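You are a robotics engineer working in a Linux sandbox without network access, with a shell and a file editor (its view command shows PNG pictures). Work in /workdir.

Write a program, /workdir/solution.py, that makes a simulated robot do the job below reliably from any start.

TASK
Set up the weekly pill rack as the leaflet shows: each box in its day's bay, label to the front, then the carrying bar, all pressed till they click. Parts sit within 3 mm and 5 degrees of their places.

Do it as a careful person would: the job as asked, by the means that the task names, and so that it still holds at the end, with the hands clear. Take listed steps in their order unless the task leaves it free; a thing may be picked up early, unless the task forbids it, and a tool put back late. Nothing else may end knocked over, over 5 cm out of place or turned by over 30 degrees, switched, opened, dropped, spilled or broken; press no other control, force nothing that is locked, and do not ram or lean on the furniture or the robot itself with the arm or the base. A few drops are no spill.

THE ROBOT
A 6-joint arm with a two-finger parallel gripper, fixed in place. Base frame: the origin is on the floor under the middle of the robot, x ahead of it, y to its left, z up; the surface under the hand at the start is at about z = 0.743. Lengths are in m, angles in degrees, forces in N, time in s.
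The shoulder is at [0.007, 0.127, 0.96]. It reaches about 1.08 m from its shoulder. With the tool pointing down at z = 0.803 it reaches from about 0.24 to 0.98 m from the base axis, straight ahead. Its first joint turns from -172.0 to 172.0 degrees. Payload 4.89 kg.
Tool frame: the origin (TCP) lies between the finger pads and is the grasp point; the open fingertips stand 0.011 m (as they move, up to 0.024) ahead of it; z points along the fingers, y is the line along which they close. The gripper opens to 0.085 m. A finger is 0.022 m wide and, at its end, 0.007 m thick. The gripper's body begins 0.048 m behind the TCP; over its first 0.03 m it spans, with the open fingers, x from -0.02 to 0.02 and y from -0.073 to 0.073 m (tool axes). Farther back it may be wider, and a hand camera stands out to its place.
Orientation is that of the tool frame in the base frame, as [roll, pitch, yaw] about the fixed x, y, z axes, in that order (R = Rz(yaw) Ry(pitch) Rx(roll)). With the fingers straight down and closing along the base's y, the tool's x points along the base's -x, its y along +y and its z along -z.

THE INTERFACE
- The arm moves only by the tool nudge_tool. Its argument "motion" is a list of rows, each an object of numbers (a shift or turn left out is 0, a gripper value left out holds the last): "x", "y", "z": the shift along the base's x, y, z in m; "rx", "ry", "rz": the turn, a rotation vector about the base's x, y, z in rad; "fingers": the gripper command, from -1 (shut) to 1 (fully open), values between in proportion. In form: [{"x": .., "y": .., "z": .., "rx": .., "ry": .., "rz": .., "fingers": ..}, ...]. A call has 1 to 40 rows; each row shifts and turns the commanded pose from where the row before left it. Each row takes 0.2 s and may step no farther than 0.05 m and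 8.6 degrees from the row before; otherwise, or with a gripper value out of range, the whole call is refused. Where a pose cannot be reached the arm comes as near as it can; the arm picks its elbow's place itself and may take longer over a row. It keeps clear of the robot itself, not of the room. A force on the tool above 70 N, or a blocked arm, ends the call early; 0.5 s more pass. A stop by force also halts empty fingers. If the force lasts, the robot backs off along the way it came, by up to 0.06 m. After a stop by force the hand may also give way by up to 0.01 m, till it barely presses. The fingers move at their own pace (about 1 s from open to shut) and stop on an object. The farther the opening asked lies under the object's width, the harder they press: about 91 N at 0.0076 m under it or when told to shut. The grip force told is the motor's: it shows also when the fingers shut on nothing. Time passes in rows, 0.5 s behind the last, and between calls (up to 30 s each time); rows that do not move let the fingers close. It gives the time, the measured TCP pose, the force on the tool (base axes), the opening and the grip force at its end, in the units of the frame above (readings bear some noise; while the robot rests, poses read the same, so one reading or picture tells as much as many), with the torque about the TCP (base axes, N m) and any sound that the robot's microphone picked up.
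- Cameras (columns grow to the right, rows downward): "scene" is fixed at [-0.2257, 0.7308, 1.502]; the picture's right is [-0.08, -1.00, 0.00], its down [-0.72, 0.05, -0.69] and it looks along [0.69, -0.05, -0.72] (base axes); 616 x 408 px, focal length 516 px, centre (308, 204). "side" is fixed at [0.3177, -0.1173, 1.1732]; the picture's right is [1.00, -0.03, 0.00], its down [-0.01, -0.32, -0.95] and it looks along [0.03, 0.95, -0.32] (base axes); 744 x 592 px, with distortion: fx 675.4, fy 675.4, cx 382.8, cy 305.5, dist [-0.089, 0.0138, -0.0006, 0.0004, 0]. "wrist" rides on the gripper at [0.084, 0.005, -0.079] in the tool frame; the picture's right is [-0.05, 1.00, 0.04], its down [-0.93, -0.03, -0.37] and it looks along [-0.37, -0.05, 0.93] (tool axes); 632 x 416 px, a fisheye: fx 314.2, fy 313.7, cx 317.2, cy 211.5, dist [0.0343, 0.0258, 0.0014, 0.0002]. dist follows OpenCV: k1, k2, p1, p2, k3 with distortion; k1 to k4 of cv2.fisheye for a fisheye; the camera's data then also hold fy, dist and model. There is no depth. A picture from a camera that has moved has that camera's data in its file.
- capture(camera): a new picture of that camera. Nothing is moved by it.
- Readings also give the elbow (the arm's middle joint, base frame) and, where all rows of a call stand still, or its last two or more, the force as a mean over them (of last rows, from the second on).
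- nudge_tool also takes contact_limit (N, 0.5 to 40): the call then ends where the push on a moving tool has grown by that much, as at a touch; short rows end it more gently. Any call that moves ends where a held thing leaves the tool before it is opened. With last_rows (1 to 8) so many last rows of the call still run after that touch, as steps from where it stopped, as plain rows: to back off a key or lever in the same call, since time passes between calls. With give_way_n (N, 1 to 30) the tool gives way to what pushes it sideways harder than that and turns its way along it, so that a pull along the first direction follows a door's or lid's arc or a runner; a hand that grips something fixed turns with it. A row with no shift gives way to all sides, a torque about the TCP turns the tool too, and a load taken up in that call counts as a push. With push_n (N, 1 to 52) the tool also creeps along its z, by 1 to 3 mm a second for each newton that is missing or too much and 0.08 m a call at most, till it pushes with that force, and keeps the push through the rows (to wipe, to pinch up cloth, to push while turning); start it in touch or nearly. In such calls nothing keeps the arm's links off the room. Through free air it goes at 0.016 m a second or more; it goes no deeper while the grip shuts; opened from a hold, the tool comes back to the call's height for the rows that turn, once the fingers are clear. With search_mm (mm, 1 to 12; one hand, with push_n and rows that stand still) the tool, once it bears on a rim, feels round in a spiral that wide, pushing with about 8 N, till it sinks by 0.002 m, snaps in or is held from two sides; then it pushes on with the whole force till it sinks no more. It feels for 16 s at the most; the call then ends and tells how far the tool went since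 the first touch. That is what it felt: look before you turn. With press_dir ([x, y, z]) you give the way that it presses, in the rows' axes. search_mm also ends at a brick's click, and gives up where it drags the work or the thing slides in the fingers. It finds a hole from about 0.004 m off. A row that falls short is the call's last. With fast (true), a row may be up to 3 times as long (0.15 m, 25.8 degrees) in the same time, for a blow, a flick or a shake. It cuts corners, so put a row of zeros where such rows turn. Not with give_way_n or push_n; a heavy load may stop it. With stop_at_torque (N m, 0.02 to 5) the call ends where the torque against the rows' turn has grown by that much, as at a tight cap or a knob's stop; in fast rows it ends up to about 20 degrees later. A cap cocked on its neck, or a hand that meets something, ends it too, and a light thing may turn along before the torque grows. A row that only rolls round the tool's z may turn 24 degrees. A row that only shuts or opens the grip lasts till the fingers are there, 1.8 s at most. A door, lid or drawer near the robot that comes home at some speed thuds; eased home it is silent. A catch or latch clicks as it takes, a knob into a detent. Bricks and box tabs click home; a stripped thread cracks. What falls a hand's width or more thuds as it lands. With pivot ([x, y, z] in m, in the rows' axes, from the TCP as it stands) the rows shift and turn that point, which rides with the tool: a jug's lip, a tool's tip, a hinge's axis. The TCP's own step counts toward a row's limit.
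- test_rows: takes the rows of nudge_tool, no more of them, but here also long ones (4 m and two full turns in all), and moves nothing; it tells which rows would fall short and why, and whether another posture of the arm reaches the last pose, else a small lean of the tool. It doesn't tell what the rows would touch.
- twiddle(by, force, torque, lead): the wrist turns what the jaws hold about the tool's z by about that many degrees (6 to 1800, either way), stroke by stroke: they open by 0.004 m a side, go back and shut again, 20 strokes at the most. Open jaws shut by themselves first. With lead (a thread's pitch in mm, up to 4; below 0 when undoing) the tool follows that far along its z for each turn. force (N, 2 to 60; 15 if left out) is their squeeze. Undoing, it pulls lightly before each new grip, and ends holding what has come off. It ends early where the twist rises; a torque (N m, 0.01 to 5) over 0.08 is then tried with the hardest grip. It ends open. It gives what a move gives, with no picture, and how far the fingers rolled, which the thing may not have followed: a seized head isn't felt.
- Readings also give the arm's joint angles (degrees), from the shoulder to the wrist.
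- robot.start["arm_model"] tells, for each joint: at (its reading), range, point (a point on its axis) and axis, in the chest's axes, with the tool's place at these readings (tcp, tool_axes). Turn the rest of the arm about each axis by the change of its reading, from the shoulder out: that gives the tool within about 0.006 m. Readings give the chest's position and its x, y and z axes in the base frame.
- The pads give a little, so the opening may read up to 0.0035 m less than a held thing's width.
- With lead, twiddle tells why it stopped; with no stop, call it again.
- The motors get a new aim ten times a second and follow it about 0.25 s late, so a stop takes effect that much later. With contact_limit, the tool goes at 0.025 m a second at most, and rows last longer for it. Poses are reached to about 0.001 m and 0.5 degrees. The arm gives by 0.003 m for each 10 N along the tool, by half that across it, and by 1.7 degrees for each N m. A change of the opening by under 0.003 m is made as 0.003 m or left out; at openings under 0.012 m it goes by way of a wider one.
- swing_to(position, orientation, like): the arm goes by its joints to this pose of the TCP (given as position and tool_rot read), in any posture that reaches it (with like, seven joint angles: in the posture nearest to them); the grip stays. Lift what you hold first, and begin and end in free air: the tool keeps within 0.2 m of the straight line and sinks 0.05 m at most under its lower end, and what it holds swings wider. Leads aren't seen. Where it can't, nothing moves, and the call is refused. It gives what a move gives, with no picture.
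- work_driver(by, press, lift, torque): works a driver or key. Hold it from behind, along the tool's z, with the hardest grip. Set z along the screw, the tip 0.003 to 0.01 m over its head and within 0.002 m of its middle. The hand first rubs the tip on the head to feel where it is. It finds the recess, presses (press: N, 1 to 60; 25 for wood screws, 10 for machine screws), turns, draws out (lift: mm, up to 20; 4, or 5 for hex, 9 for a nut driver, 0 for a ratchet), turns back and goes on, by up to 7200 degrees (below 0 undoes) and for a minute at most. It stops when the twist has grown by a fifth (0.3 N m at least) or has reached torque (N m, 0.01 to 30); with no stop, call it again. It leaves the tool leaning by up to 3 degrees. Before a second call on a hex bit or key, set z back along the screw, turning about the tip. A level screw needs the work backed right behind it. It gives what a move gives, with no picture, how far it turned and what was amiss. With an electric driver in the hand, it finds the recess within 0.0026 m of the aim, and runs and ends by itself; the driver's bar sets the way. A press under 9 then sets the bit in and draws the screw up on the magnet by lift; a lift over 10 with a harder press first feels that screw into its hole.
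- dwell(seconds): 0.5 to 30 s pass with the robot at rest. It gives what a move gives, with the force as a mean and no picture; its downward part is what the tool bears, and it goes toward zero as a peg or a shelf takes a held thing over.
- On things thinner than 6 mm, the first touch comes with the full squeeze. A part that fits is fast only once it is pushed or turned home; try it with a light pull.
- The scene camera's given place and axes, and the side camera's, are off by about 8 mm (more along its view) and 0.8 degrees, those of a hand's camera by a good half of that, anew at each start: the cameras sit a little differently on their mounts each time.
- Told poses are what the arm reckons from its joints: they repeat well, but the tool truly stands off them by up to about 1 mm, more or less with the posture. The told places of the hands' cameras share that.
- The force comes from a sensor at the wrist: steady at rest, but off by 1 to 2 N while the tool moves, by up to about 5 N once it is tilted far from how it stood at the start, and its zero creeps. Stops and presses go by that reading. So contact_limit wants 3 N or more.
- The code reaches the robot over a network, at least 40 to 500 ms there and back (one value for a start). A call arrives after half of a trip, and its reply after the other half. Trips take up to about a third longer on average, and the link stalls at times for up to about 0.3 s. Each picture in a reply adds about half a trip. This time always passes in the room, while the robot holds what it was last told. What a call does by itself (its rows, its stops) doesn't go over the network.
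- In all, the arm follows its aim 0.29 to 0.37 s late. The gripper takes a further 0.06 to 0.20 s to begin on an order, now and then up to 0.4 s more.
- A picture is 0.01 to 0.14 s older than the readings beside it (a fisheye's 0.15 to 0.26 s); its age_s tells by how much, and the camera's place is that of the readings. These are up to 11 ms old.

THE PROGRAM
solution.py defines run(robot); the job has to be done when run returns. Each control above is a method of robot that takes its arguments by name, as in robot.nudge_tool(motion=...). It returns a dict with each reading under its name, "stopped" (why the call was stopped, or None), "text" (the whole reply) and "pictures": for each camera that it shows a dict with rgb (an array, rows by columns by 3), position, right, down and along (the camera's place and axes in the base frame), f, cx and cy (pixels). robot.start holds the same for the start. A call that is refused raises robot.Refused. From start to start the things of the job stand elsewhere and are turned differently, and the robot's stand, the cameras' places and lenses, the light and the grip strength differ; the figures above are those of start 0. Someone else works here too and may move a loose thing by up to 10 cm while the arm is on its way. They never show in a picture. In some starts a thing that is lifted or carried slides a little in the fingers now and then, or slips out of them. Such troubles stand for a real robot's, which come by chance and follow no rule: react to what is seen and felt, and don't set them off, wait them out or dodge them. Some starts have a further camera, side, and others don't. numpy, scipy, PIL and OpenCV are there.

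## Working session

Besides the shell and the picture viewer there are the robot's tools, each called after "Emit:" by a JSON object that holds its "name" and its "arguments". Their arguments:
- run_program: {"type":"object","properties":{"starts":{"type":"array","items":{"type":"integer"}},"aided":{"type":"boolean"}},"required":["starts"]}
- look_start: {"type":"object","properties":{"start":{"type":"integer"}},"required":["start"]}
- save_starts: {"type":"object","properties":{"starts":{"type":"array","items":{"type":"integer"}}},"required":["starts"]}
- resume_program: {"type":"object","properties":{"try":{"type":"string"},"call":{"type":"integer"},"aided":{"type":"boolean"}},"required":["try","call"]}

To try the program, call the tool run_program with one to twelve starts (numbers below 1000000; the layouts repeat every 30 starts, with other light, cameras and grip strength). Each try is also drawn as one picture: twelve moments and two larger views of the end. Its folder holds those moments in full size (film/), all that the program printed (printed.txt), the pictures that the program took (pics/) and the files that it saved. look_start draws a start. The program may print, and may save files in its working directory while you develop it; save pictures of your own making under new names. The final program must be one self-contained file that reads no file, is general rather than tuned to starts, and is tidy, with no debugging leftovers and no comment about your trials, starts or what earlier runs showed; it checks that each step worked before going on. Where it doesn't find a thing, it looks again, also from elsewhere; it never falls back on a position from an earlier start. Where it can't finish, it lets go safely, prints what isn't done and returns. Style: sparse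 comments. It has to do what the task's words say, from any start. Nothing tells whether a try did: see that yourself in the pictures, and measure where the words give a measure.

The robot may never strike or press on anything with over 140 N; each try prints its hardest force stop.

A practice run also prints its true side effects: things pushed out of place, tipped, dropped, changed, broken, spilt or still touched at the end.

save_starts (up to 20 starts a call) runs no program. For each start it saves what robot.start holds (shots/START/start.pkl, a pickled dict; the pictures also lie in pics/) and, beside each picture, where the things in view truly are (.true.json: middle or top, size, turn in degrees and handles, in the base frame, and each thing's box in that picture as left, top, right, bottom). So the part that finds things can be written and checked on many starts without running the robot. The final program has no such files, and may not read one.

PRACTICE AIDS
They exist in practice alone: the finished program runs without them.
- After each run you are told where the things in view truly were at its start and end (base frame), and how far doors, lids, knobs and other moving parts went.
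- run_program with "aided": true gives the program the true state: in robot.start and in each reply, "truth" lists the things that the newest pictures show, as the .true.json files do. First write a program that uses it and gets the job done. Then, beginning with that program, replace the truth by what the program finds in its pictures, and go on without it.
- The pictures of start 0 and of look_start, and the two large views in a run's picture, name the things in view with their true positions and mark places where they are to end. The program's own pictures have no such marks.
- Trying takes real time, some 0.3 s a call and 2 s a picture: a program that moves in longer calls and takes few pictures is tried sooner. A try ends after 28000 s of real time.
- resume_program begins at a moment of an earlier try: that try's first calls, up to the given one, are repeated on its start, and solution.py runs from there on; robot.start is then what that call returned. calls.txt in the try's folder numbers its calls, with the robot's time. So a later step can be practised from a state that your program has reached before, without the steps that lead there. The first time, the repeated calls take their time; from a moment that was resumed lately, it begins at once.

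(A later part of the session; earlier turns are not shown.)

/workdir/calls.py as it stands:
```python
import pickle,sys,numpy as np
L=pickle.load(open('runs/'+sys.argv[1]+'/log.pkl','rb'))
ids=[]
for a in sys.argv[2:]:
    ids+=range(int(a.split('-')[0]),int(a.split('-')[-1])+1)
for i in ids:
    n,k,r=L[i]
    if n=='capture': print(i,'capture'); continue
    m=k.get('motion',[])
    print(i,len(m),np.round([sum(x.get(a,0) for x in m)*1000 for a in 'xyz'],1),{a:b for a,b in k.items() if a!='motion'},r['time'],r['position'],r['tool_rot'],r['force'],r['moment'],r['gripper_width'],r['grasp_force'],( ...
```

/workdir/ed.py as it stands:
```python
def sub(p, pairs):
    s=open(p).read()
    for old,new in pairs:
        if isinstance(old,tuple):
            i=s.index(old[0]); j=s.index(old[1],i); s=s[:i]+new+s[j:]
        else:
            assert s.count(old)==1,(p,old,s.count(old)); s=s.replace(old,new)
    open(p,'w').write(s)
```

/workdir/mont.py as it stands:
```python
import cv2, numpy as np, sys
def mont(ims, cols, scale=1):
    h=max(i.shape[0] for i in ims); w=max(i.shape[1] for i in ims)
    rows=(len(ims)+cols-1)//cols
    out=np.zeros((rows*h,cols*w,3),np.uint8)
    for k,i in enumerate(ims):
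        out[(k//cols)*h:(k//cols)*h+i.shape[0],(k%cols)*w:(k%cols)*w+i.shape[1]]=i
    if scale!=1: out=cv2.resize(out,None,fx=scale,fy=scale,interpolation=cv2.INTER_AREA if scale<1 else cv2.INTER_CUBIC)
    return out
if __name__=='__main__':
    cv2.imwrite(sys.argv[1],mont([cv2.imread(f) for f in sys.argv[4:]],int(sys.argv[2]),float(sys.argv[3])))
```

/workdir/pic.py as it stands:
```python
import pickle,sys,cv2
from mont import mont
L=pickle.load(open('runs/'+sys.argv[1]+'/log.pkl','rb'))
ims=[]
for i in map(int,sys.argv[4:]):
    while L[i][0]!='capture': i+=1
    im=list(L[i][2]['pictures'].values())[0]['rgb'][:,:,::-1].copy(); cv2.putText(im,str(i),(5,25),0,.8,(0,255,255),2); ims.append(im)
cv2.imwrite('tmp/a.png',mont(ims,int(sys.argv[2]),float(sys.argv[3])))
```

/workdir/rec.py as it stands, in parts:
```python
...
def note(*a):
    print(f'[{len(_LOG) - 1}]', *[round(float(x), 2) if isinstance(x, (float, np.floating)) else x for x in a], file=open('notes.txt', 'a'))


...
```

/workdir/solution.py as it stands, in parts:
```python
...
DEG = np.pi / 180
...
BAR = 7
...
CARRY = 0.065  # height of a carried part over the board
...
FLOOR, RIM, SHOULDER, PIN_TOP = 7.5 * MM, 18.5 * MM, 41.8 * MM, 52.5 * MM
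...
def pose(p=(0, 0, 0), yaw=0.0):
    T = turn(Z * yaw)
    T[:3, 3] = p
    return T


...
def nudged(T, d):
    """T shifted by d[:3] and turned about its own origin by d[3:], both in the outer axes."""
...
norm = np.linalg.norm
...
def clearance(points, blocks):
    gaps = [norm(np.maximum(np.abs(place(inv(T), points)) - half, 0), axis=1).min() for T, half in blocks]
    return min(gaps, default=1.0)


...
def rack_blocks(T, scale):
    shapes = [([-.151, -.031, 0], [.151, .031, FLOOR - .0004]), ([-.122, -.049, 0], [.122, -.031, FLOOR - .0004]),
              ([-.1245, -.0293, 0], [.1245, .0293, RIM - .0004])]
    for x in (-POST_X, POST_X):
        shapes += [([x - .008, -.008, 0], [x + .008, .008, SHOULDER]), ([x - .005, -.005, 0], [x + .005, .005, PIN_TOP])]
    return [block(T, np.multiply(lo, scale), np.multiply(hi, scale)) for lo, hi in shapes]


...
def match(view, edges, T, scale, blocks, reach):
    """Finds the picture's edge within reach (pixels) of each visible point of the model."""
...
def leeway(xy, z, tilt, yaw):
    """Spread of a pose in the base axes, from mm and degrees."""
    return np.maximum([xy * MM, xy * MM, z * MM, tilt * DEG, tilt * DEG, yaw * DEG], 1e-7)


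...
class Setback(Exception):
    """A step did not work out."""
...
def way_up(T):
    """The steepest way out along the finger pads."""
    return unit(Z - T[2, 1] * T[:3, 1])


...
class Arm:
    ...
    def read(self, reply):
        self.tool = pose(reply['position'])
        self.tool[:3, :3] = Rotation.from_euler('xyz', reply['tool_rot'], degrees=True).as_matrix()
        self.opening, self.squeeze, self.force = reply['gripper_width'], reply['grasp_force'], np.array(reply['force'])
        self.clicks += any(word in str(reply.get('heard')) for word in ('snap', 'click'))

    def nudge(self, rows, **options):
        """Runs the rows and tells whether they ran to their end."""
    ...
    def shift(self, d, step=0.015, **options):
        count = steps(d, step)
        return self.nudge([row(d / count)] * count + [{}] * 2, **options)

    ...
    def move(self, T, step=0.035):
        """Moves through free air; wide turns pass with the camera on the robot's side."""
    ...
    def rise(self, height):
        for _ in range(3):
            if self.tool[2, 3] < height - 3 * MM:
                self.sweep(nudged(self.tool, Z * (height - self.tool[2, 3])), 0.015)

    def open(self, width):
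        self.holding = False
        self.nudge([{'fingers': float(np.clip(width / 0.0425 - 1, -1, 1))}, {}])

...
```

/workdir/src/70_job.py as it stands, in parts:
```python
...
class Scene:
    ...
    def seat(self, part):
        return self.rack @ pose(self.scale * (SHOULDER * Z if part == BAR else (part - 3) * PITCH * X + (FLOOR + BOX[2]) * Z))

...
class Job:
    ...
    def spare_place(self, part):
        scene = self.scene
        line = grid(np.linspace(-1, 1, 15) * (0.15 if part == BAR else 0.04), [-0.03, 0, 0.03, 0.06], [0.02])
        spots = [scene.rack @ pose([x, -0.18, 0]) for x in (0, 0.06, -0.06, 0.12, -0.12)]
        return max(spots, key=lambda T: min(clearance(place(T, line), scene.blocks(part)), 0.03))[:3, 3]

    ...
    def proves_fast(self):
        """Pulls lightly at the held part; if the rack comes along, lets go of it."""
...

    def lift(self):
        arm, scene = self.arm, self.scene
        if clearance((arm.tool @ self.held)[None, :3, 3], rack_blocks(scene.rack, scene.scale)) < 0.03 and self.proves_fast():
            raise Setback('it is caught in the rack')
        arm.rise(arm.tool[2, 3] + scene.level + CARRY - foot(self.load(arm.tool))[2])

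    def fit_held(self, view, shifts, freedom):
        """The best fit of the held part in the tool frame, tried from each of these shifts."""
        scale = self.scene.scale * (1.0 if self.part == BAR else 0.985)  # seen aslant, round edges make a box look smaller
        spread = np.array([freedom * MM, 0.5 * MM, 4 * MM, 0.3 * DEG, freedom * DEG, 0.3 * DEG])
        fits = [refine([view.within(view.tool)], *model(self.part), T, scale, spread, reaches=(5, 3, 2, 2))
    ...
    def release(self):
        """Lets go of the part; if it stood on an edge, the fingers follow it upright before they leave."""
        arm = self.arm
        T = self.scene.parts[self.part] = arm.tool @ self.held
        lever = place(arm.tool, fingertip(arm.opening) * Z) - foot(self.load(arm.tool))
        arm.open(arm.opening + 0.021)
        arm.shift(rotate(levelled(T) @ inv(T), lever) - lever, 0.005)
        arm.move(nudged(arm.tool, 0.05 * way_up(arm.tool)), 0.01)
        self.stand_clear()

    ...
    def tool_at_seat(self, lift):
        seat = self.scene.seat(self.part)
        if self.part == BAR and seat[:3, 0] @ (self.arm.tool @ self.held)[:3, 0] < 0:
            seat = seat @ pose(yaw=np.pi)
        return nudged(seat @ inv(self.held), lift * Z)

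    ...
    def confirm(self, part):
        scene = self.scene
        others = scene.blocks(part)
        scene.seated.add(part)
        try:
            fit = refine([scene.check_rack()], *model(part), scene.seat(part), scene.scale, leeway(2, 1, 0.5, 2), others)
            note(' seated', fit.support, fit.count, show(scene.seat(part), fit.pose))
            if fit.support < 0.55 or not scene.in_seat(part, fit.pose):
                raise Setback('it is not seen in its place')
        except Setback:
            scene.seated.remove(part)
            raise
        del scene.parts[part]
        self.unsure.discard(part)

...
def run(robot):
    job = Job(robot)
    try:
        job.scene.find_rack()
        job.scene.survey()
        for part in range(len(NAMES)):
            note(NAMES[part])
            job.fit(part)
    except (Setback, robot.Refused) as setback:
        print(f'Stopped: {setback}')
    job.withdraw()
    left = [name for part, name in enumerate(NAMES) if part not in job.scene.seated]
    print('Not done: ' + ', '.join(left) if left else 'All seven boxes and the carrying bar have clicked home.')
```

```bash
cd /workdir && rm -rf src_bak3 && cp -r src src_bak3 && python - <<'E'
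from ed import sub
sub('src/70_job.py',[
("pose([x, -0.18, 0])","pose([x, -0.2, 0])"),
("0.05 * way_up(arm.tool)), 0.01)","0.035 * way_up(arm.tool)), 0.01)"),
(("    def lift(self):","        arm.rise(arm.tool[2, 3] + scene.level + CARRY"),
'''    def lift(self):
        arm, scene = self.arm, self.scene
        T = arm.tool @ self.held
        if clearance(T[None, :3, 3], rack_blocks(scene.rack, scene.scale)) < 0.03:
            off = T[:3, 3] - scene.seat(BAR)[:3, 3]
            if self.part == BAR and norm(off) < 0.008 and abs(T[:3, 0] @ scene.rack[:3, 1]) > 3 * DEG:
                arm.shift(np.copysign(0.008, off @ T[:3, 0]) * T[:3, 0], 0.003)  # askew between the posts, it could catch
            if self.proves_fast():
                raise Setback('it is caught in the rack')
'''),
])
E
cat > build.py <<'E'
import glob,re
s=''.join(open(f).read() for f in sorted(glob.glob('src/*.py')))
lines=[l for l in s.split('\n') if not re.match(r'\s*(truth_)?note\(',l)]
open('solution.py','w').write('\n'.join(lines).rstrip()+'\n')
E
python build.py; python -m pyflakes solution.py 2>&1 | head; python -c "import ast;ast.parse(open('solution.py').read())"; grep -n "note\|show(\|truth" solution.py; wc solution.py; awk '{ if (length($0)>130) c++ } END {print c}' solution.py
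```

```text
python3.13: No module named pyflakes
966:        """Looks at a place and notes the upright boxes around it."""
 1346  8076 62017 solution.py
6
```

```bash
cd /workdir && cat src/*.py rec.py > solution.py && rm -rf runs/00[1-5]_*
```

```text
(no output)
```

Emit:
{"name": "run_program", "arguments": {"starts": [57,58,59,36,43,130,211,302,453,574,695,1237]}}

```text
start 57: the program ran to its end; ended at 576 s after 285 calls; force stops 0; side effects: none; picture: runs/017_start57/film.png
truly, at the start (base frame, m): monday pill box middle [0.752, 0.508, 0.764], turned -28.0 degrees; tuesday pill box middle [0.647, 0.429, 0.764], turned 64.0 degrees; wednesday pill box middle [0.683, 0.522, 0.764], turned 119.0 degrees; thursday pill box middle [0.383, 0.825, 0.764], turned -58.0 degrees; friday pill box middle [0.268, 0.762, 0.764], turned -55.0 degrees; saturday pill box middle [0.334, 0.738, 0.764], turned -14.0 degrees; sunday pill box middle [0.33, 0.862, 0.764], turned -53.0 degrees; carrying bar middle [0.579, 0.681, 0.77], turned -27.0 degrees
truly, at the end (base frame, m): monday pill box middle [0.398, 0.671, 0.771], turned -44.0 degrees; tuesday pill box middle [0.423, 0.647, 0.771], turned -43.0 degrees; wednesday pill box middle [0.449, 0.623, 0.771], turned -43.0 degrees; thursday pill box middle [0.474, 0.598, 0.771], turned -43.0 degrees; friday pill box middle [0.499, 0.574, 0.771], turned -44.0 degrees; saturday pill box middle [0.525, 0.55, 0.771], turned -45.0 degrees; sunday pill box middle [0.55, 0.526, 0.771], turned -43.0 degrees; carrying bar middle [0.474, 0.598, 0.812], turned -44.0 degrees; weighted week rack middle [0.468, 0.592, 0.774], turned -44.0 degrees; grey project board middle [0.509, 0.633, 0.744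], turned -44.0 degrees; pill rack leaflet middle [0.7, 0.877, 0.872], turned -33.0 degrees
Friday box: it is no longer where it was seen
All seven boxes and the carrying bar have clicked home.

start 58: the program ran to its end; ended at 538 s after 260 calls; force stops 0; side effects: none; picture: runs/017_start58/film.png
truly, at the start (base frame, m): monday pill box middle [0.258, 0.792, 0.758], turned 133.0 degrees; tuesday pill box middle [0.204, 0.837, 0.758], turned -86.0 degrees; wednesday pill box middle [0.271, 0.896, 0.758], turned 105.0 degrees; thursday pill box middle [0.352, 0.879, 0.758], turned 20.0 degrees; friday pill box middle [0.656, 0.614, 0.758], turned 138.0 degrees; saturday pill box middle [0.689, 0.558, 0.758], turned -70.0 degrees; sunday pill box middle [0.654, 0.478, 0.758], turned -100.0 degrees; carrying bar middle [0.515, 0.758, 0.765], turned 141.0 degrees
truly, at the end (base frame, m): monday pill box middle [0.359, 0.742, 0.766], turned -39.0 degrees; tuesday pill box middle [0.388, 0.718, 0.766], turned -39.0 degrees; wednesday pill box middle [0.416, 0.695, 0.766], turned -39.0 degrees; thursday pill box middle [0.445, 0.672, 0.766], turned -39.0 degrees; friday pill box middle [0.474, 0.649, 0.766], turned -39.0 degrees; saturday pill box middle [0.503, 0.626, 0.766], turned -39.0 degrees; sunday pill box middle [0.531, 0.603, 0.766], turned -39.0 degrees; carrying bar middle [0.445, 0.672, 0.809], turned 141.0 degrees; weighted week rack middle [0.439, 0.665, 0.769], turned -39.0 degrees; grey project board middle [0.471, 0.704, 0.738], turned -39.0 degrees; pill rack leaflet middle [0.604, 0.923, 0.867], turned -34.0 degrees
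All seven boxes and the carrying bar have clicked home.

start 59: the program ran to its end; ended at 587 s after 307 calls; force stops 0; side effects: none; picture: runs/017_start59/film.png
truly, at the start (base frame, m): monday pill box middle [0.251, 0.714, 0.753], turned 124.0 degrees; tuesday pill box middle [0.356, 0.778, 0.753], turned -141.0 degrees; wednesday pill box middle [0.658, 0.538, 0.753], turned 126.0 degrees; thursday pill box middle [0.605, 0.386, 0.753], turned -55.0 degrees; friday pill box middle [0.287, 0.85, 0.753], turned -10.0 degrees; saturday pill box middle [0.666, 0.477, 0.753], turned 74.0 degrees; sunday pill box middle [0.226, 0.774, 0.753], turned 95.0 degrees; carrying bar middle [0.494, 0.706, 0.76], turned 130.0 degrees; weighted week rack middle [0.417, 0.585, 0.764], turned -41.0 degrees; grey project board middle [0.454, 0.627, 0.734], turned -41.0 degrees
truly, at the end (base frame, m): monday pill box middle [0.346, 0.662, 0.761], turned -41.0 degrees; tuesday pill box middle [0.373, 0.64, 0.761], turned -41.0 degrees; wednesday pill box middle [0.399, 0.617, 0.761], turned -41.0 degrees; thursday pill box middle [0.425, 0.594, 0.761], turned -42.0 degrees; friday pill box middle [0.451, 0.571, 0.761], turned -41.0 degrees; saturday pill box middle [0.477, 0.548, 0.761], turned -41.0 degrees; sunday pill box middle [0.503, 0.525, 0.761], turned -42.0 degrees; carrying bar middle [0.425, 0.594, 0.801], turned 139.0 degrees; weighted week rack middle [0.419, 0.587, 0.764], turned -41.0 degrees; grey project board middle [0.455, 0.628, 0.734], turned -41.0 degrees; pill rack leaflet middle [0.646, 0.829, 0.863], turned -32.0 degrees
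Saturday box: it slipped out of the fingers
All seven boxes and the carrying bar have clicked home.

start 36: the program ran to its end; ended at 583 s after 258 calls; force stops 0; side effects: none; picture: runs/017_start36/film.png
truly, at the start (base frame, m): monday pill box middle [0.346, 0.687, 0.771], turned 148.0 degrees; tuesday pill box middle [0.755, 0.342, 0.771], turned 115.0 degrees; wednesday pill box middle [0.355, 0.615, 0.771], turned 174.0 degrees; thursday pill box middle [0.473, 0.685, 0.771], turned -12.0 degrees; friday pill box middle [0.733, 0.396, 0.771], turned 83.0 degrees; saturday pill box middle [0.42, 0.727, 0.771], turned 53.0 degrees; sunday pill box middle [0.663, 0.271, 0.771], turned -21.0 degrees; carrying bar middle [0.607, 0.561, 0.778], turned 129.0 degrees; weighted week rack middle [0.512, 0.471, 0.782], turned -50.0 degrees; grey project board middle [0.555, 0.507, 0.752], turned -50.0 degrees
truly, at the end (base frame, m): monday pill box middle [0.451, 0.561, 0.779], turned -50.0 degrees; tuesday pill box middle [0.474, 0.533, 0.779], turned -50.0 degrees; wednesday pill box middle [0.497, 0.505, 0.779], turned -51.0 degrees; thursday pill box middle [0.52, 0.478, 0.779], turned -50.0 degrees; friday pill box middle [0.543, 0.45, 0.779], turned -50.0 degrees; saturday pill box middle [0.566, 0.423, 0.779], turned -50.0 degrees; sunday pill box middle [0.589, 0.395, 0.779], turned -50.0 degrees; carrying bar middle [0.52, 0.478, 0.82], turned 130.0 degrees; weighted week rack middle [0.513, 0.472, 0.782], turned -50.0 degrees; grey project board middle [0.555, 0.507, 0.752], turned -50.0 degrees; pill rack leaflet middle [0.758, 0.678, 0.881], turned -53.0 degrees
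All seven boxes and the carrying bar have clicked home.

start 43: the program ran to its end; ended at 587 s after 266 calls; force stops 0; side effects: none; picture: runs/017_start43/film.png
truly, at the start (base frame, m): monday pill box middle [0.322, 0.65, 0.768], turned -33.0 degrees; tuesday pill box middle [0.415, 0.734, 0.768], turned -134.0 degrees; wednesday pill box middle [0.363, 0.768, 0.768], turned 170.0 degrees; thursday pill box middle [0.305, 0.707, 0.768], turned 106.0 degrees; friday pill box middle [0.623, 0.311, 0.768], turned 10.0 degrees; saturday pill box middle [0.682, 0.459, 0.768], turned -21.0 degrees; sunday pill box middle [0.734, 0.404, 0.768], turned 115.0 degrees; carrying bar middle [0.552, 0.592, 0.775], turned -49.0 degrees; weighted week rack middle [0.455, 0.504, 0.779], turned -46.0 degrees; grey project board middle [0.497, 0.545, 0.748], turned -46.0 degrees
truly, at the end (base frame, m): monday pill box middle [0.387, 0.588, 0.776], turned -45.0 degrees; tuesday pill box middle [0.412, 0.562, 0.776], turned -46.0 degrees; wednesday pill box middle [0.437, 0.536, 0.776], turned -45.0 degrees; thursday pill box middle [0.462, 0.511, 0.776], turned -46.0 degrees; friday pill box middle [0.487, 0.485, 0.776], turned -45.0 degrees; saturday pill box middle [0.513, 0.459, 0.776], turned -45.0 degrees; sunday pill box middle [0.538, 0.433, 0.776], turned -45.0 degrees; carrying bar middle [0.462, 0.511, 0.817], turned -46.0 degrees; weighted week rack middle [0.456, 0.504, 0.779], turned -46.0 degrees; grey project board middle [0.498, 0.545, 0.748], turned -46.0 degrees; pill rack leaflet middle [0.693, 0.756, 0.877], turned -35.0 degrees
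All seven boxes and the carrying bar have clicked home.

start 130: the program ran to its end; ended at 656 s after 297 calls; force stops 0; side effects: none; picture: runs/017_start130/film.png
truly, at the start (base frame, m): monday pill box middle [0.427, 0.752, 0.766], turned 162.0 degrees; tuesday pill box middle [0.714, 0.414, 0.766], turned -27.0 degrees; wednesday pill box middle [0.773, 0.386, 0.766], turned -77.0 degrees; thursday pill box middle [0.661, 0.304, 0.766], turned -119.0 degrees; friday pill box middle [0.358, 0.732, 0.766], turned -176.0 degrees; saturday pill box middle [0.493, 0.742, 0.766], turned 63.0 degrees; sunday pill box middle [0.378, 0.648, 0.766], turned -132.0 degrees; carrying bar middle [0.621, 0.611, 0.772], turned 124.0 degrees; weighted week rack middle [0.517, 0.506, 0.776], turned -51.0 degrees
truly, at the end (base frame, m): monday pill box middle [0.459, 0.595, 0.773], turned -51.0 degrees; tuesday pill box middle [0.481, 0.568, 0.773], turned -51.0 degrees; wednesday pill box middle [0.503, 0.541, 0.773], turned -51.0 degrees; thursday pill box middle [0.525, 0.514, 0.773], turned -51.0 degrees; friday pill box middle [0.547, 0.487, 0.773], turned -51.0 degrees; saturday pill box middle [0.569, 0.46, 0.773], turned -51.0 degrees; sunday pill box middle [0.591, 0.434, 0.773], turned -51.0 degrees; carrying bar middle [0.525, 0.514, 0.813], turned 129.0 degrees; weighted week rack middle [0.518, 0.509, 0.776], turned -51.0 degrees; grey project board middle [0.561, 0.542, 0.746], turned -51.0 degrees; pill rack leaflet middle [0.719, 0.778, 0.875], turned -47.0 degrees
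carrying bar: it is not seen in its place
All seven boxes and the carrying bar have clicked home.

start 211: the program ran to its end; ended at 593 s after 290 calls; force stops 0; side effects: none; picture: runs/017_start211/film.png
truly, at the start (base frame, m): monday pill box middle [0.657, 0.482, 0.771], turned -149.0 degrees; tuesday pill box middle [0.663, 0.597, 0.771], turned -59.0 degrees; wednesday pill box middle [0.405, 0.856, 0.771], turned -37.0 degrees; thursday pill box middle [0.317, 0.768, 0.771], turned 125.0 degrees; friday pill box middle [0.282, 0.808, 0.771], turned 152.0 degrees; saturday pill box middle [0.344, 0.879, 0.771], turned -122.0 degrees; sunday pill box middle [0.72, 0.55, 0.771], turned -177.0 degrees; carrying bar middle [0.559, 0.745, 0.778], turned 136.0 degrees; weighted week rack middle [0.472, 0.653, 0.782], turned -44.0 degrees
truly, at the end (base frame, m): monday pill box middle [0.4, 0.736, 0.779], turned -44.0 degrees; tuesday pill box middle [0.427, 0.711, 0.779], turned -44.0 degrees; wednesday pill box middle [0.453, 0.686, 0.779], turned -44.0 degrees; thursday pill box middle [0.479, 0.661, 0.779], turned -44.0 degrees; friday pill box middle [0.506, 0.636, 0.779], turned -44.0 degrees; saturday pill box middle [0.532, 0.611, 0.779], turned -44.0 degrees; sunday pill box middle [0.558, 0.586, 0.779], turned -44.0 degrees; carrying bar middle [0.479, 0.661, 0.821], turned 136.0 degrees; weighted week rack middle [0.473, 0.654, 0.782], turned -44.0 degrees; grey project board middle [0.509, 0.692, 0.751], turned -44.0 degrees; pill rack leaflet middle [0.709, 0.945, 0.88], turned -35.0 degrees
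All seven boxes and the carrying bar have clicked home.

start 302: the program ran to its end; ended at 510 s after 270 calls; force stops 0; side effects: none; picture: runs/017_start302/film.png
truly, at the start (base frame, m): monday pill box middle [0.331, 0.734, 0.762], turned 2.0 degrees; tuesday pill box middle [0.413, 0.813, 0.762], turned -60.0 degrees; wednesday pill box middle [0.351, 0.674, 0.762], turned -46.0 degrees; thursday pill box middle [0.77, 0.465, 0.762], turned 110.0 degrees; friday pill box middle [0.665, 0.395, 0.762], turned 130.0 degrees; saturday pill box middle [0.435, 0.772, 0.762], turned 107.0 degrees; sunday pill box middle [0.724, 0.507, 0.762], turned -21.0 degrees; carrying bar middle [0.589, 0.647, 0.769], turned 136.0 degrees; weighted week rack middle [0.502, 0.557, 0.773], turned -44.0 degrees; grey project board middle [0.539, 0.595, 0.742], turned -44.0 degrees
truly, at the end (base frame, m): monday pill box middle [0.432, 0.637, 0.77], turned -44.0 degrees; tuesday pill box middle [0.458, 0.613, 0.77], turned -44.0 degrees; wednesday pill box middle [0.483, 0.588, 0.77], turned -44.0 degrees; thursday pill box middle [0.509, 0.564, 0.77], turned -44.0 degrees; friday pill box middle [0.534, 0.539, 0.77], turned -44.0 degrees; saturday pill box middle [0.56, 0.515, 0.77], turned -44.0 degrees; sunday pill box middle [0.585, 0.49, 0.77], turned -44.0 degrees; carrying bar middle [0.509, 0.564, 0.811], turned 136.0 degrees; weighted week rack middle [0.502, 0.557, 0.773], turned -44.0 degrees; grey project board middle [0.539, 0.595, 0.742], turned -44.0 degrees; pill rack leaflet middle [0.671, 0.884, 0.871], turned -51.0 degrees
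All seven boxes and the carrying bar have clicked home.

start 453: the program ran to its end; ended at 729 s after 333 calls; force stops 0; side effects: none; picture: runs/017_start453/film.png
truly, at the start (base frame, m): monday pill box middle [0.413, 0.785, 0.754], turned -13.0 degrees; tuesday pill box middle [0.671, 0.332, 0.754], turned -84.0 degrees; wednesday pill box middle [0.774, 0.38, 0.754], turned -36.0 degrees; thursday pill box middle [0.503, 0.749, 0.754], turned -82.0 degrees; friday pill box middle [0.395, 0.677, 0.754], turned 95.0 degrees; saturday pill box middle [0.724, 0.423, 0.754], turned -2.0 degrees; sunday pill box middle [0.32, 0.714, 0.754], turned -89.0 degrees; carrying bar middle [0.626, 0.594, 0.761], turned 137.0 degrees; weighted week rack middle [0.507, 0.519, 0.765], turned -51.0 degrees; grey project board middle [0.553, 0.555, 0.735], turned -51.0 degrees
truly, at the end (base frame, m): monday pill box middle [0.449, 0.608, 0.762], turned -51.0 degrees; tuesday pill box middle [0.471, 0.58, 0.762], turned -51.0 degrees; wednesday pill box middle [0.493, 0.553, 0.762], turned -51.0 degrees; thursday pill box middle [0.515, 0.525, 0.762], turned -52.0 degrees; friday pill box middle [0.537, 0.498, 0.762], turned -52.0 degrees; saturday pill box middle [0.559, 0.471, 0.762], turned -51.0 degrees; sunday pill box middle [0.581, 0.443, 0.762], turned -51.0 degrees; carrying bar middle [0.515, 0.525, 0.802], turned 129.0 degrees; weighted week rack middle [0.508, 0.52, 0.765], turned -51.0 degrees; grey project board middle [0.553, 0.556, 0.735], turned -51.0 degrees; pill rack leaflet middle [0.75, 0.742, 0.864], turned -47.0 degrees
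Wednesday box: it slipped out of the fingers
All seven boxes and the carrying bar have clicked home.

start 574: the program ran to its end; ended at 546 s after 277 calls; force stops 0; side effects: none; picture: runs/017_start574/film.png
truly, at the start (base frame, m): monday pill box middle [0.678, 0.392, 0.756], turned 59.0 degrees; tuesday pill box middle [0.32, 0.764, 0.756], turned -151.0 degrees; wednesday pill box middle [0.413, 0.85, 0.756], turned -40.0 degrees; thursday pill box middle [0.805, 0.456, 0.756], turned 141.0 degrees; friday pill box middle [0.461, 0.785, 0.756], turned 111.0 degrees; saturday pill box middle [0.727, 0.524, 0.756], turned -79.0 degrees; sunday pill box middle [0.361, 0.72, 0.756], turned 142.0 degrees; carrying bar middle [0.638, 0.674, 0.763], turned -13.0 degrees
truly, at the end (base frame, m): monday pill box middle [0.447, 0.669, 0.764], turned -45.0 degrees; tuesday pill box middle [0.473, 0.644, 0.764], turned -45.0 degrees; wednesday pill box middle [0.499, 0.618, 0.764], turned -45.0 degrees; thursday pill box middle [0.525, 0.592, 0.764], turned -45.0 degrees; friday pill box middle [0.55, 0.566, 0.764], turned -45.0 degrees; saturday pill box middle [0.576, 0.541, 0.764], turned -45.0 degrees; sunday pill box middle [0.602, 0.515, 0.764], turned -45.0 degrees; carrying bar middle [0.525, 0.592, 0.806], turned -45.0 degrees; weighted week rack middle [0.518, 0.585, 0.767], turned -45.0 degrees; grey project board middle [0.555, 0.623, 0.736], turned -45.0 degrees; pill rack leaflet middle [0.69, 0.931, 0.864], turned -35.0 degrees
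All seven boxes and the carrying bar have clicked home.

start 695: the program ran to its end; ended at 562 s after 306 calls; force stops 0; side effects: none; picture: runs/017_start695/film.png
truly, at the start (base frame, m): monday pill box middle [0.384, 0.75, 0.758], turned 41.0 degrees; tuesday pill box middle [0.649, 0.294, 0.758], turned -58.0 degrees; wednesday pill box middle [0.727, 0.375, 0.758], turned -16.0 degrees; thursday pill box middle [0.344, 0.631, 0.758], turned 125.0 degrees; friday pill box middle [0.689, 0.434, 0.758], turned 136.0 degrees; saturday pill box middle [0.302, 0.675, 0.758], turned -138.0 degrees; sunday pill box middle [0.429, 0.694, 0.758], turned -39.0 degrees; carrying bar middle [0.572, 0.58, 0.764], turned 132.0 degrees; weighted week rack middle [0.48, 0.496, 0.769], turned -48.0 degrees; grey project board middle [0.519, 0.531, 0.737], turned -48.0 degrees
truly, at the end (base frame, m): monday pill box middle [0.412, 0.584, 0.766], turned -48.0 degrees; tuesday pill box middle [0.437, 0.556, 0.766], turned -48.0 degrees; wednesday pill box middle [0.462, 0.529, 0.766], turned -48.0 degrees; thursday pill box middle [0.487, 0.502, 0.766], turned -48.0 degrees; friday pill box middle [0.512, 0.474, 0.766], turned -48.0 degrees; saturday pill box middle [0.537, 0.447, 0.766], turned -48.0 degrees; sunday pill box middle [0.561, 0.42, 0.766], turned -48.0 degrees; carrying bar middle [0.487, 0.502, 0.808], turned 133.0 degrees; weighted week rack middle [0.48, 0.495, 0.769], turned -48.0 degrees; grey project board middle [0.519, 0.531, 0.737], turned -48.0 degrees; pill rack leaflet middle [0.658, 0.816, 0.866], turned -44.0 degrees
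Monday box: the fingers did not get hold of it
carrying bar: it slipped out of the fingers
All seven boxes and the carrying bar have clicked home.

start 1237: the program ran to its end; ended at 493 s after 272 calls; force stops 0; side effects: none; picture: runs/017_start1237/film.png
truly, at the start (base frame, m): monday pill box middle [0.649, 0.582, 0.764], turned -8.0 degrees; tuesday pill box middle [0.615, 0.46, 0.764], turned 176.0 degrees; wednesday pill box middle [0.208, 0.81, 0.764], turned 123.0 degrees; thursday pill box middle [0.247, 0.771, 0.764], turned 124.0 degrees; friday pill box middle [0.702, 0.558, 0.764], turned -154.0 degrees; saturday pill box middle [0.261, 0.881, 0.764], turned -42.0 degrees; sunday pill box middle [0.333, 0.87, 0.764], turned -76.0 degrees; carrying bar middle [0.488, 0.719, 0.77], turned 140.0 degrees; weighted week rack middle [0.409, 0.629, 0.775], turned -40.0 degrees
truly, at the end (base frame, m): monday pill box middle [0.333, 0.707, 0.772], turned -40.0 degrees; tuesday pill box middle [0.361, 0.683, 0.772], turned -40.0 degrees; wednesday pill box middle [0.388, 0.66, 0.772], turned -39.0 degrees; thursday pill box middle [0.416, 0.637, 0.772], turned -40.0 degrees; friday pill box middle [0.444, 0.614, 0.772], turned -40.0 degrees; saturday pill box middle [0.471, 0.591, 0.772], turned -41.0 degrees; sunday pill box middle [0.499, 0.567, 0.772], turned -40.0 degrees; carrying bar middle [0.416, 0.637, 0.813], turned 140.0 degrees; weighted week rack middle [0.41, 0.63, 0.775], turned -40.0 degrees; grey project board middle [0.447, 0.674, 0.744], turned -40.0 degrees; pill rack leaflet middle [0.564, 0.939, 0.873], turned -35.0 degrees
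All seven boxes and the carrying bar have clicked home.
```

```bash
cd /workdir && sed -n '/carrying bar/,$p' runs/017_start130/notes.txt | cut -c1-150; cat > margins.py <<'E'
import sys,glob,re,numpy as np
for f in sorted(glob.glob(f'runs/{sys.argv[1]}*/notes.txt')):
    v={}; bar=''
    for l in open(f):
        t=l.split(']',1)[1].replace('[',' ').replace(']',' ').split()
        if t[0]=='carrying': bar='B'
        def add(k,x): v.setdefault(k,[]).append(float(x))
        if t[0]=='above': add('above'+bar,t[2])
        if t[0]=='in': add('hand'+bar,t[2])
        if t[0]=='seated': add('seat'+bar,t[1])
        if t[:2]==['rack','view']: add('rv'+bar,t[2])
        elif t[:2]==['rack','fit']: add('rf'+bar,t[2])
        elif t[0]=='rack': add('cal',t[1])
        if t[0]=='examined': add('ex'+bar,t[1])
        if t[0]=='held': s=sorted(map(float,t[2:])); add('day',s[-1]); add('dgap',s[-1]-s[-2])
        if t[0]=='press': add('F',-float(t[1]))
        if t[0]=='heard': add('snap',0)
    print(f.split('/')[1][9:], ' '.join(f'{k}={min(x):.2f}' if k!='snap' else f'heard={len(x)}' for k,x in sorted(v.items())).replace('0.','.'))
E
python margins.py 017
```

```text
[242] carrying bar
[248]  examined 0.85 519 [-14.83 136.88   0.73] [ 0.   -0.01  1.  ]
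[248]  grip 0.03 12.59 13.0 [ 0.   -0.01 -1.  ] False
[251]  above 0.85 0.96 163 [-0.03  0.13 -0.24  1.34  0.   -0.01]
[257]  grasped 12.91 23.4 [-0.06 -0.   41.24]
[258]  in hand 0.88 61 [0.   0.11 0.26] [ 0.02 -0.   -0.05]
[261]  in hand 0.75 57 [-0.03 -0.13  5.33] [-0.19 -0.    0.3 ]
[261]  SLID
[261]   rack fit 0.98 64 [-0.2   0.22 -0.    0.    0.   -0.08]
[262]  lowered [-0.37  0.53 -0.94 -0.   -0.15 -0.2 ] [-0.3  0.   0.9]
[267]  touch 1.88
[268]  press 15 [-0.6 -2.  16.1] 1.28 0
[269]    heard snap
[269]  press 25 [-2.1 -0.8 24.4] 0.08 1
[270]    STOPPED stopped in row 5: the held thing left the tool; the commanded pose is now the measured one
[274]   rack view 0.96 159 [-0.06  0.17  0.   -0.   -0.    0.01]
[274]  seated 0.66 194 [-1.87 -1.    4.09  0.62  0.78  0.25]
[274] SETBACK it is not seen in its place
[277]   rack view 0.96 162 [-0.05 -0.    0.   -0.    0.   -0.  ]
[283]  examined 0.85 521 [-0.03 -0.01 41.35] [ 0.   -0.01  1.  ]
[283]  grip 0.03 12.59 13.0 [ 0.    0.01 -1.  ] False
[286]  above 0.75 0.55 95 [ 0.04  0.3   0.31 -0.    0.04 -0.04]
[288]  grasped 12.91 23.1 [ 0.11 -0.   40.57]
[289]  in hand 0.79 54 [-0.03 -0.07 -1.03] [-0.12 -0.   -0.24]
[296]   rack view 0.96 159 [-0.4   0.04  0.   -0.   -0.   -0.16]
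[296]  seated 0.83 246 [-0.1  -0.09  0.59  0.38 -0.12 -0.01]
1237 F=-25.00 above=.75 aboveB=.83 cal=.90 day=.76 dgap=.35 ex=.97 exB=.95 hand=.68 handB=.81 rf=.77 rfB=.93 rv=.80 rvB=.93 seat=.89 seatB=.94 heard=8
130 F=-45.00 above=.85 aboveB=.55 cal=.97 day=.77 dgap=.34 ex=.85 exB=.85 hand=.71 handB=.75 rf=.79 rfB=.98 rv=.92 rvB=.96 seat=.82 seatB=.66 heard=8
211 F=-45.00 above=.60 aboveB=.61 cal=.96 day=.74 dgap=.38 ex=.80 exB=.98 hand=.74 handB=.77 rf=.84 rfB=.95 rv=.95 rvB=.98 seat=.77 seatB=.95 heard=8
302 F=-15.00 above=.86 aboveB=.70 cal=.98 day=.76 dgap=.38 ex=.97 exB=.97 hand=.74 handB=.85 rf=.81 rfB=.94 rv=.93 rvB=.96 seat=.85 seatB=.94 heard=8
36 F=-15.00 above=.82 aboveB=.68 cal=.97 day=.77 dgap=.43 ex=.93 exB=.94 hand=.70 handB=.80 rf=.93 rfB=.90 rv=.91 rvB=.93 seat=.82 seatB=.83 heard=8
43 F=-25.00 above=.80 aboveB=.69 cal=.98 day=.71 dgap=.28 ex=.96 exB=.97 hand=.64 handB=.90 rf=.80 rfB=.92 rv=.88 rvB=.92 seat=.80 seatB=.92 heard=8
453 F=-45.00 above=.78 aboveB=.63 cal=.99 day=.76 dgap=.27 ex=.82 exB=.88 hand=.84 handB=.81 rf=.82 rfB=.93 rv=.92 rvB=.95 seat=.76 seatB=.86 heard=8
57 F=-15.00 above=.49 aboveB=.87 cal=.98 day=.76 dgap=.31 ex=.87 exB=.94 hand=.65 handB=.81 rf=.84 rfB=.88 rv=.95 rvB=.96 seat=.76 seatB=.88 heard=8
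574 F=-52.00 above=.80 aboveB=.59 cal=.98 day=.76 dgap=.43 ex=.91 exB=.91 hand=.76 handB=.83 rf=.85 rfB=.95 rv=.95 rvB=.96 seat=.77 seatB=.91 heard=8
58 F=-15.00 above=.77 aboveB=.68 cal=.98 day=.77 dgap=.42 ex=.95 exB=.96 hand=.67 handB=.86 rf=.77 rfB=.91 rv=.92 rvB=.94 seat=.82 seatB=.90 heard=8
59 F=-52.00 above=.82 aboveB=.93 cal=.98 day=.71 dgap=.34 ex=.81 exB=.95 hand=.62 handB=.72 rf=.83 rfB=.91 rv=.95 rvB=.94 seat=.89 seatB=.95 heard=8
695 F=-15.00 above=.80 aboveB=.75 cal=.98 day=.75 dgap=.44 ex=.83 exB=.94 hand=.70 handB=.81 rf=.81 rfB=.94 rv=.94 rvB=.94 seat=.82 seatB=.90 heard=8
```

View /workdir/runs/017_start130/film.png

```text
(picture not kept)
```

```bash
cd /workdir && for r in 695 57 59 453; do echo == $r; grep -B4 -A9 SETBACK runs/017_start$r/notes.txt | grep -v " day " | cut -c1-140; done; grep -B3 -A1 "press 52" runs/017_start574/notes.txt | cut -c1-100 | tail -6
```

```text
== 695
[29]  grip 0.01 52.07 13.0 [ 0.  0. -1.] False
[32]  above 0.86 0.84 86 [ 0.14 -0.   -0.27  0.   -0.   -0.06]
[35] SETBACK the fingers did not get hold of it
[39]   rack view 0.99 237 [-0.17 -0.02  0.    0.    0.    0.01]
[47]  examined 0.83 254 [-229.6    33.83   17.34] [-0.  0.  1.]
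[47]  grip 0.0 52.07 13.0 [ 0.  0. -1.] False
[50]  above 0.83 0.85 87 [ 0.11  0.09 -0.05 -0.    0.    0.02]
[52]  grasped 49.14 16.2 [ 0.35  0.   21.12]
[53]  in hand 0.95 70 [-0.   -0.08  0.13] [ 0.55 -0.    0.19]
--
[264]  above 0.92 0.88 147 [ 0.01  0.09 -0.08  0.63  0.01 -0.01]
[268]  grasped 12.88 20.0 [-0.51 -0.   43.45]
[269]  in hand 0.91 68 [-0.01  0.02  0.51] [ 0.17 -0.    0.04]
[270]    STOPPED stopped in row 7: the held thing left the tool; the commanded pose is now the measured one
[270] SETBACK it slipped out of the fingers
[274]   rack view 0.96 158 [-0.22  0.19  0.   -0.   -0.    0.02]
[280]  examined 0.94 579 [ -0.24 113.9    0.11] [-0. -0.  1.]
[280]  grip 0.03 13.52 13.0 [ 0.  0. -1.] False
[283]  above 0.91 0.75 127 [-0.    0.1   0.11  0.   -0.    0.01]
[285]  grasped 12.88 20.2 [ 0.1  -0.   43.19]
[286]  in hand 0.81 61 [-0.06 -0.06  0.67] [ 0.48 -0.    0.16]
[289]  in hand 0.92 70 [ 0.   -0.27  5.17] [ 0.45 -0.   -0.13]
[289]  SLID
[289]   rack fit 0.94 63 [ 0.85 -0.31 -0.    0.   -0.   -0.01]
== 57
[145]  grip 0.02 48.88 13.0 [ 0.  0. -1.] False
[148]  above 0.66 0.49 50 [ 0.11 -0.14 -0.23 -0.   -0.    0.05]
[148] SETBACK it is no longer where it was seen
[152]   rack view 0.96 220 [-0.05  0.06 -0.    0.    0.    0.01]
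[160]  examined 0.87 266 [-262.37  -22.38   16.1 ] [ 0. -0.  1.]
[160]  grip 0.02 48.88 13.0 [ 0.  0. -1.] False
[163]  above 0.87 0.86 88 [ 0.06 -0.02 -0.11 -0.    0.   -0.01]
[165]  grasped 49.52 31.6 [-0.06  0.   21.56]
[166]  in hand 0.9 74 [0.01 0.17 0.91] [ 0.31  0.   -0.  ]
== 59
[191]  grasped 49.69 38.3 [ 0.02 -0.   22.92]
[192]  in hand 0.83 69 [ 0.   -0.31 -0.06] [-0.11  0.   -0.09]
[194]    STOPPED stopped in row 6: the held thing left the tool; the commanded pose is now the measured one
[194] SETBACK it slipped out of the fingers
[198]   rack view 0.96 200 [ 0.03  0.03 -0.   -0.    0.   -0.  ]
[206]  examined 0.81 248 [209.33  54.73  15.56] [0. 0. 1.]
[206]  grip 0.01 48.62 13.0 [ 0.  0. -1.] False
[209]  above 0.83 0.82 84 [-0.06 -0.08 -0.03 -0.    0.    0.09]
[213]  grasped 49.69 37.5 [-0.25  0.   21.  ]
[214]  in hand 0.81 64 [ 0.01 -0.33  0.4 ] [-0.1   0.    0.14]
[217]  in hand 0.94 75 [-0.02 -0.07  0.32] [-0.19  0.   -0.1 ]
== 453
[98]  grasped 49.02 46.4 [-0.2  -0.   21.35]
[99]  in hand 0.93 66 [-0.    0.18 -0.45] [-0.35  0.    0.06]
[101]    STOPPED stopped in row 14: the held thing left the tool; the commanded pose is now the measured one
[101] SETBACK it slipped out of the fingers
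[105]   rack view 0.94 250 [-0.01 -0.05 -0.    0.    0.    0.01]
[113]  examined 0.9 215 [102.7   95.56  13.6 ] [-1. -0. -0.]
[113]  grip 1.93 49.28 13.0 [-0.5   0.   -0.87] [ 0.77  0.   -0.64]
[117]  above 0.87 0.8 82 [-0.02 -0.16 -0.03  0.19  0.   -0.  ]
[121]  grasped 49.02 50.6 [-0.34 -0.   21.23]
[126]  set aside -6.46
[268]  press 35 [-5.4 -2.  36.1] 0.8 0
[269]  press 45 [-4.6 -1.5 43.6] 0.7 0
[270]    heard snap
[270]  press 52 [-6.7 -3.1 53.5] -0.4 1
[273]    STOPPED stopped in row 3: the held thing left the tool; the commanded pose is now the measu
```

```bash
cd /workdir && python calls.py 017_start695 33-35 52 | cut -c1-230; grep -h grasped runs/017_start695/notes.txt | cut -c1-60; for f in runs/01[1-7]*/notes.txt; do echo -n "$(echo $f | cut -d/ -f2 | cut -c10-):$(grep grasped $f | awk '{print $4}' | sort -n | head -1) "; done; python pic.py 017_start57 3 0.7 145 148 163; grep -n "^\[14[0-5]" runs/017_start57/notes.txt | cut -c1-120
```

```text
33 20 [  0.3  -0.1 -68.4] {'contact_limit': 4} 59.0 [0.3846, 0.7505, 0.7783] [179.9, -0.1, -139.0] [0.0, 0.0, 0.5] [0.02, 0.01, 0.01] 0.0653 0.0  
34 2 [0 0 0] {} 60.4 [0.3845, 0.7505, 0.7784] [-179.9, 0.4, -139.0] [0.1, -0.1, 0.8] [0.02, 0.02, 0.01] 0.0484 0.1  
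35 2 [0 0 0] {} 61.9 [0.3845, 0.7505, 0.7784] [-179.9, 0.4, -139.0] [0.1, 0.1, 0.6] [-0.01, 0.01, 0.01] 0.0603 0.0  
52 2 [0 0 0] {} 96.0 [0.3583, 0.6953, 0.7796] [-179.9, -0.5, -136.3] [-0.2, -0.3, 0.2] [0.05, -0.02, 0.0] 0.0519 16.2  
[52]  grasped 49.14 16.2 [ 0.35  0.   21.12]
[81]  grasped 49.14 16.6 [ 0.77  0.   20.76]
[115]  grasped 49.14 16.1 [-0.29  0.   21.3 ]
[142]  grasped 49.14 16.4 [ 0.5   0.   19.98]
[176]  grasped 49.14 16.8 [-0.21  0.   21.32]
[206]  grasped 49.14 16.5 [-0.34 -0.   20.9 ]
[236]  grasped 49.14 16.6 [ 0.29 -0.   21.86]
[268]  grasped 12.88 20.0 [-0.51 -0.   43.45]
[285]  grasped 12.88 20.2 [ 0.1  -0.   43.19]
14:33.0 17:21.4 5:18.4 9:44.4 16:23.2 18:30.0 14:27.5 20:36.2 9:43.6 20:36.8 22:21.6 20:36.9 25:16.0 1237:43.9 130:23.1 211:19.2 302:39.3 36:15.1 43:34.6 453:43.1 57:31.6 574:28.7 58:35.7 59:33.6 695:16.1 79:[143]   rack view 0.95 218 [-0.08  0.21 -0.   -0.    0.   -0.03]
80:[143]  seated 0.76 68 [ 0.01 -0.32  1.23 -0.45  0.09 -0.33]
81:[143] Friday box
82:[145]   day 6 [0.79 0.6 ] 0.96
83:[145]   day 5 [0.93 0.1 ] 0.9
84:[145]   day 4 [ 0.88 -0.05] 0.85
85:[145]  grip 0.02 48.88 13.0 [ 0.  0. -1.] False
```

View /workdir/tmp/a.png

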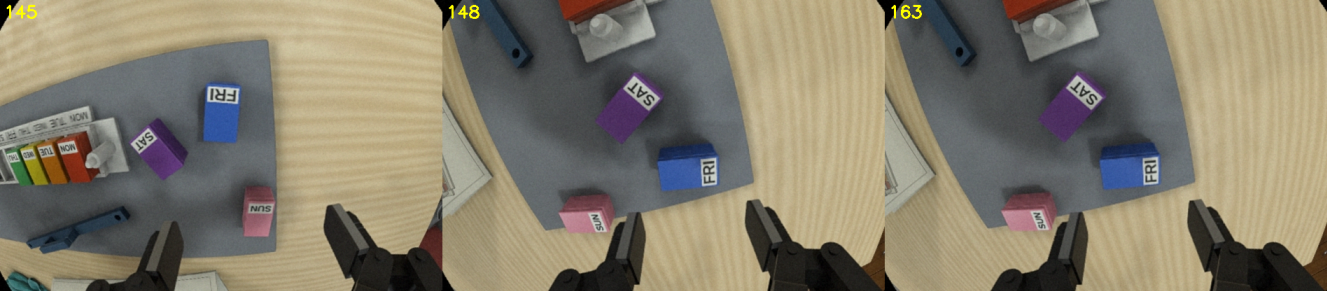

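```bash
cd /workdir && python - <<'E'
from ed import sub
sub('src/70_job.py',[
("leeway(2, 1, 0.5, 2), others)","leeway(2, 1, 0.5, 2), others, (3, 2, 2))"),
("    except (Setback, robot.Refused) as setback:\n        print(f'Stopped: {setback}')","    except Exception as trouble:\n        print(f'Stopped: {trouble}')"),
])
E
cat > h1.py <<'E'


# harness: rack search sweep, drag on boxes, bar dropped askew
_n = {'rack': 0}
_rack_in = rack_in


def rack_in(views):
    _n['rack'] += 1
    T = _rack_in(views)
    note('rack_in', _n['rack'], None if T is None else T[:3, 3])
    return T if _n['rack'] > 5 else None


_choose = Job.choose_grip


def _choose_none(self, part, to_seat):
    if part in (0, 2, 4) and not _n.get(part):
        _n[part] = 1
        return None
    return _choose(self, part, to_seat)


Job.choose_grip = _choose_none
_carry = Job.carry


def _askew(self):
    if self.part == BAR and _n.get(BAR, 0) < 2:
        _n[BAR] = _n.get(BAR, 0) + 1
        self.lift()
        T = nudged(self.tool_at_seat(CARRY - SHOULDER), np.r_[self.scene.rack[:3, 1] * -0.002, 0, 0, 9 * DEG * (-1) ** _n[BAR]])
        self.arm.move(T, 0.02)
        note('DROP')
        self.arm.nudge([{'fingers': self.arm.opening / .0425 - 0.7}] + [{}] * 4)
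    _carry(self)


Job.carry = _askew
E
cat src/*.py rec.py h1.py > solution.py
```

```text
(no output)
```

Emit:
{"name": "run_program", "arguments": {"starts": [20,13], "aided": true}}

```text
start 20: the program ran to its end; ended at 737 s after 374 calls; force stops 0; side effects: none; picture: runs/018_start20/film.png
truly, at the start (base frame, m): monday pill box middle [0.27, 0.867, 0.769], turned -22.0 degrees; tuesday pill box middle [0.599, 0.585, 0.769], turned -47.0 degrees; wednesday pill box middle [0.264, 0.777, 0.769], turned -21.0 degrees; thursday pill box middle [0.58, 0.44, 0.769], turned -77.0 degrees; friday pill box middle [0.205, 0.807, 0.769], turned -52.0 degrees; saturday pill box middle [0.333, 0.841, 0.769], turned 128.0 degrees; sunday pill box middle [0.643, 0.54, 0.769], turned 1.0 degrees; carrying bar middle [0.479, 0.734, 0.775], turned 141.0 degrees; weighted week rack middle [0.389, 0.635, 0.78], turned -45.0 degrees; grey project board middle [0.425, 0.671, 0.749], turned -45.0 degrees
truly, at the end (base frame, m): monday pill box middle [0.321, 0.718, 0.777], turned -45.0 degrees; tuesday pill box middle [0.346, 0.692, 0.777], turned -45.0 degrees; wednesday pill box middle [0.371, 0.667, 0.777], turned -45.0 degrees; thursday pill box middle [0.396, 0.642, 0.777], turned -45.0 degrees; friday pill box middle [0.421, 0.617, 0.777], turned -46.0 degrees; saturday pill box middle [0.446, 0.592, 0.777], turned -45.0 degrees; sunday pill box middle [0.471, 0.567, 0.777], turned -45.0 degrees; carrying bar middle [0.396, 0.642, 0.818], turned 135.0 degrees; weighted week rack middle [0.39, 0.636, 0.78], turned -45.0 degrees; grey project board middle [0.425, 0.671, 0.749], turned -45.0 degrees; pill rack leaflet middle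 [0.586, 0.836, 0.878], turned -45.0 degrees
carrying bar: it slipped out of the fingers
carrying bar: it slipped out of the fingers
All seven boxes and the carrying bar have clicked home.

start 13: the program ran to its end; ended at 945 s after 428 calls; force stops 0; side effects: none; picture: runs/018_start13/film.png
truly, at the start (base frame, m): monday pill box middle [0.322, 0.65, 0.768], turned -33.0 degrees; tuesday pill box middle [0.415, 0.734, 0.768], turned -134.0 degrees; wednesday pill box middle [0.363, 0.768, 0.768], turned 170.0 degrees; thursday pill box middle [0.305, 0.707, 0.768], turned 106.0 degrees; friday pill box middle [0.623, 0.311, 0.768], turned 10.0 degrees; saturday pill box middle [0.682, 0.459, 0.768], turned -21.0 degrees; sunday pill box middle [0.734, 0.404, 0.768], turned 115.0 degrees; carrying bar middle [0.552, 0.592, 0.775], turned -49.0 degrees; weighted week rack middle [0.455, 0.504, 0.779], turned -46.0 degrees; grey project board middle [0.497, 0.545, 0.748], turned -46.0 degrees
truly, at the end (base frame, m): monday pill box middle [0.38, 0.59, 0.776], turned -44.0 degrees; tuesday pill box middle [0.406, 0.564, 0.776], turned -44.0 degrees; wednesday pill box middle [0.432, 0.539, 0.776], turned -44.0 degrees; thursday pill box middle [0.458, 0.514, 0.776], turned -44.0 degrees; friday pill box middle [0.484, 0.489, 0.776], turned -44.0 degrees; saturday pill box middle [0.509, 0.464, 0.776], turned -44.0 degrees; sunday pill box middle [0.535, 0.439, 0.776], turned -44.0 degrees; carrying bar middle [0.458, 0.514, 0.817], turned -44.0 degrees; weighted week rack middle [0.451, 0.508, 0.779], turned -44.0 degrees; grey project board middle [0.492, 0.548, 0.748], turned -45.0 degrees; pill rack leaflet middle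 [0.693, 0.756, 0.877], turned -35.0 degrees
Thursday box: it slipped out of the fingers
Sunday box: it slipped out of the fingers
carrying bar: it slipped out of the fingers
carrying bar: it slipped out of the fingers
All seven boxes and the carrying bar have clicked home.
```

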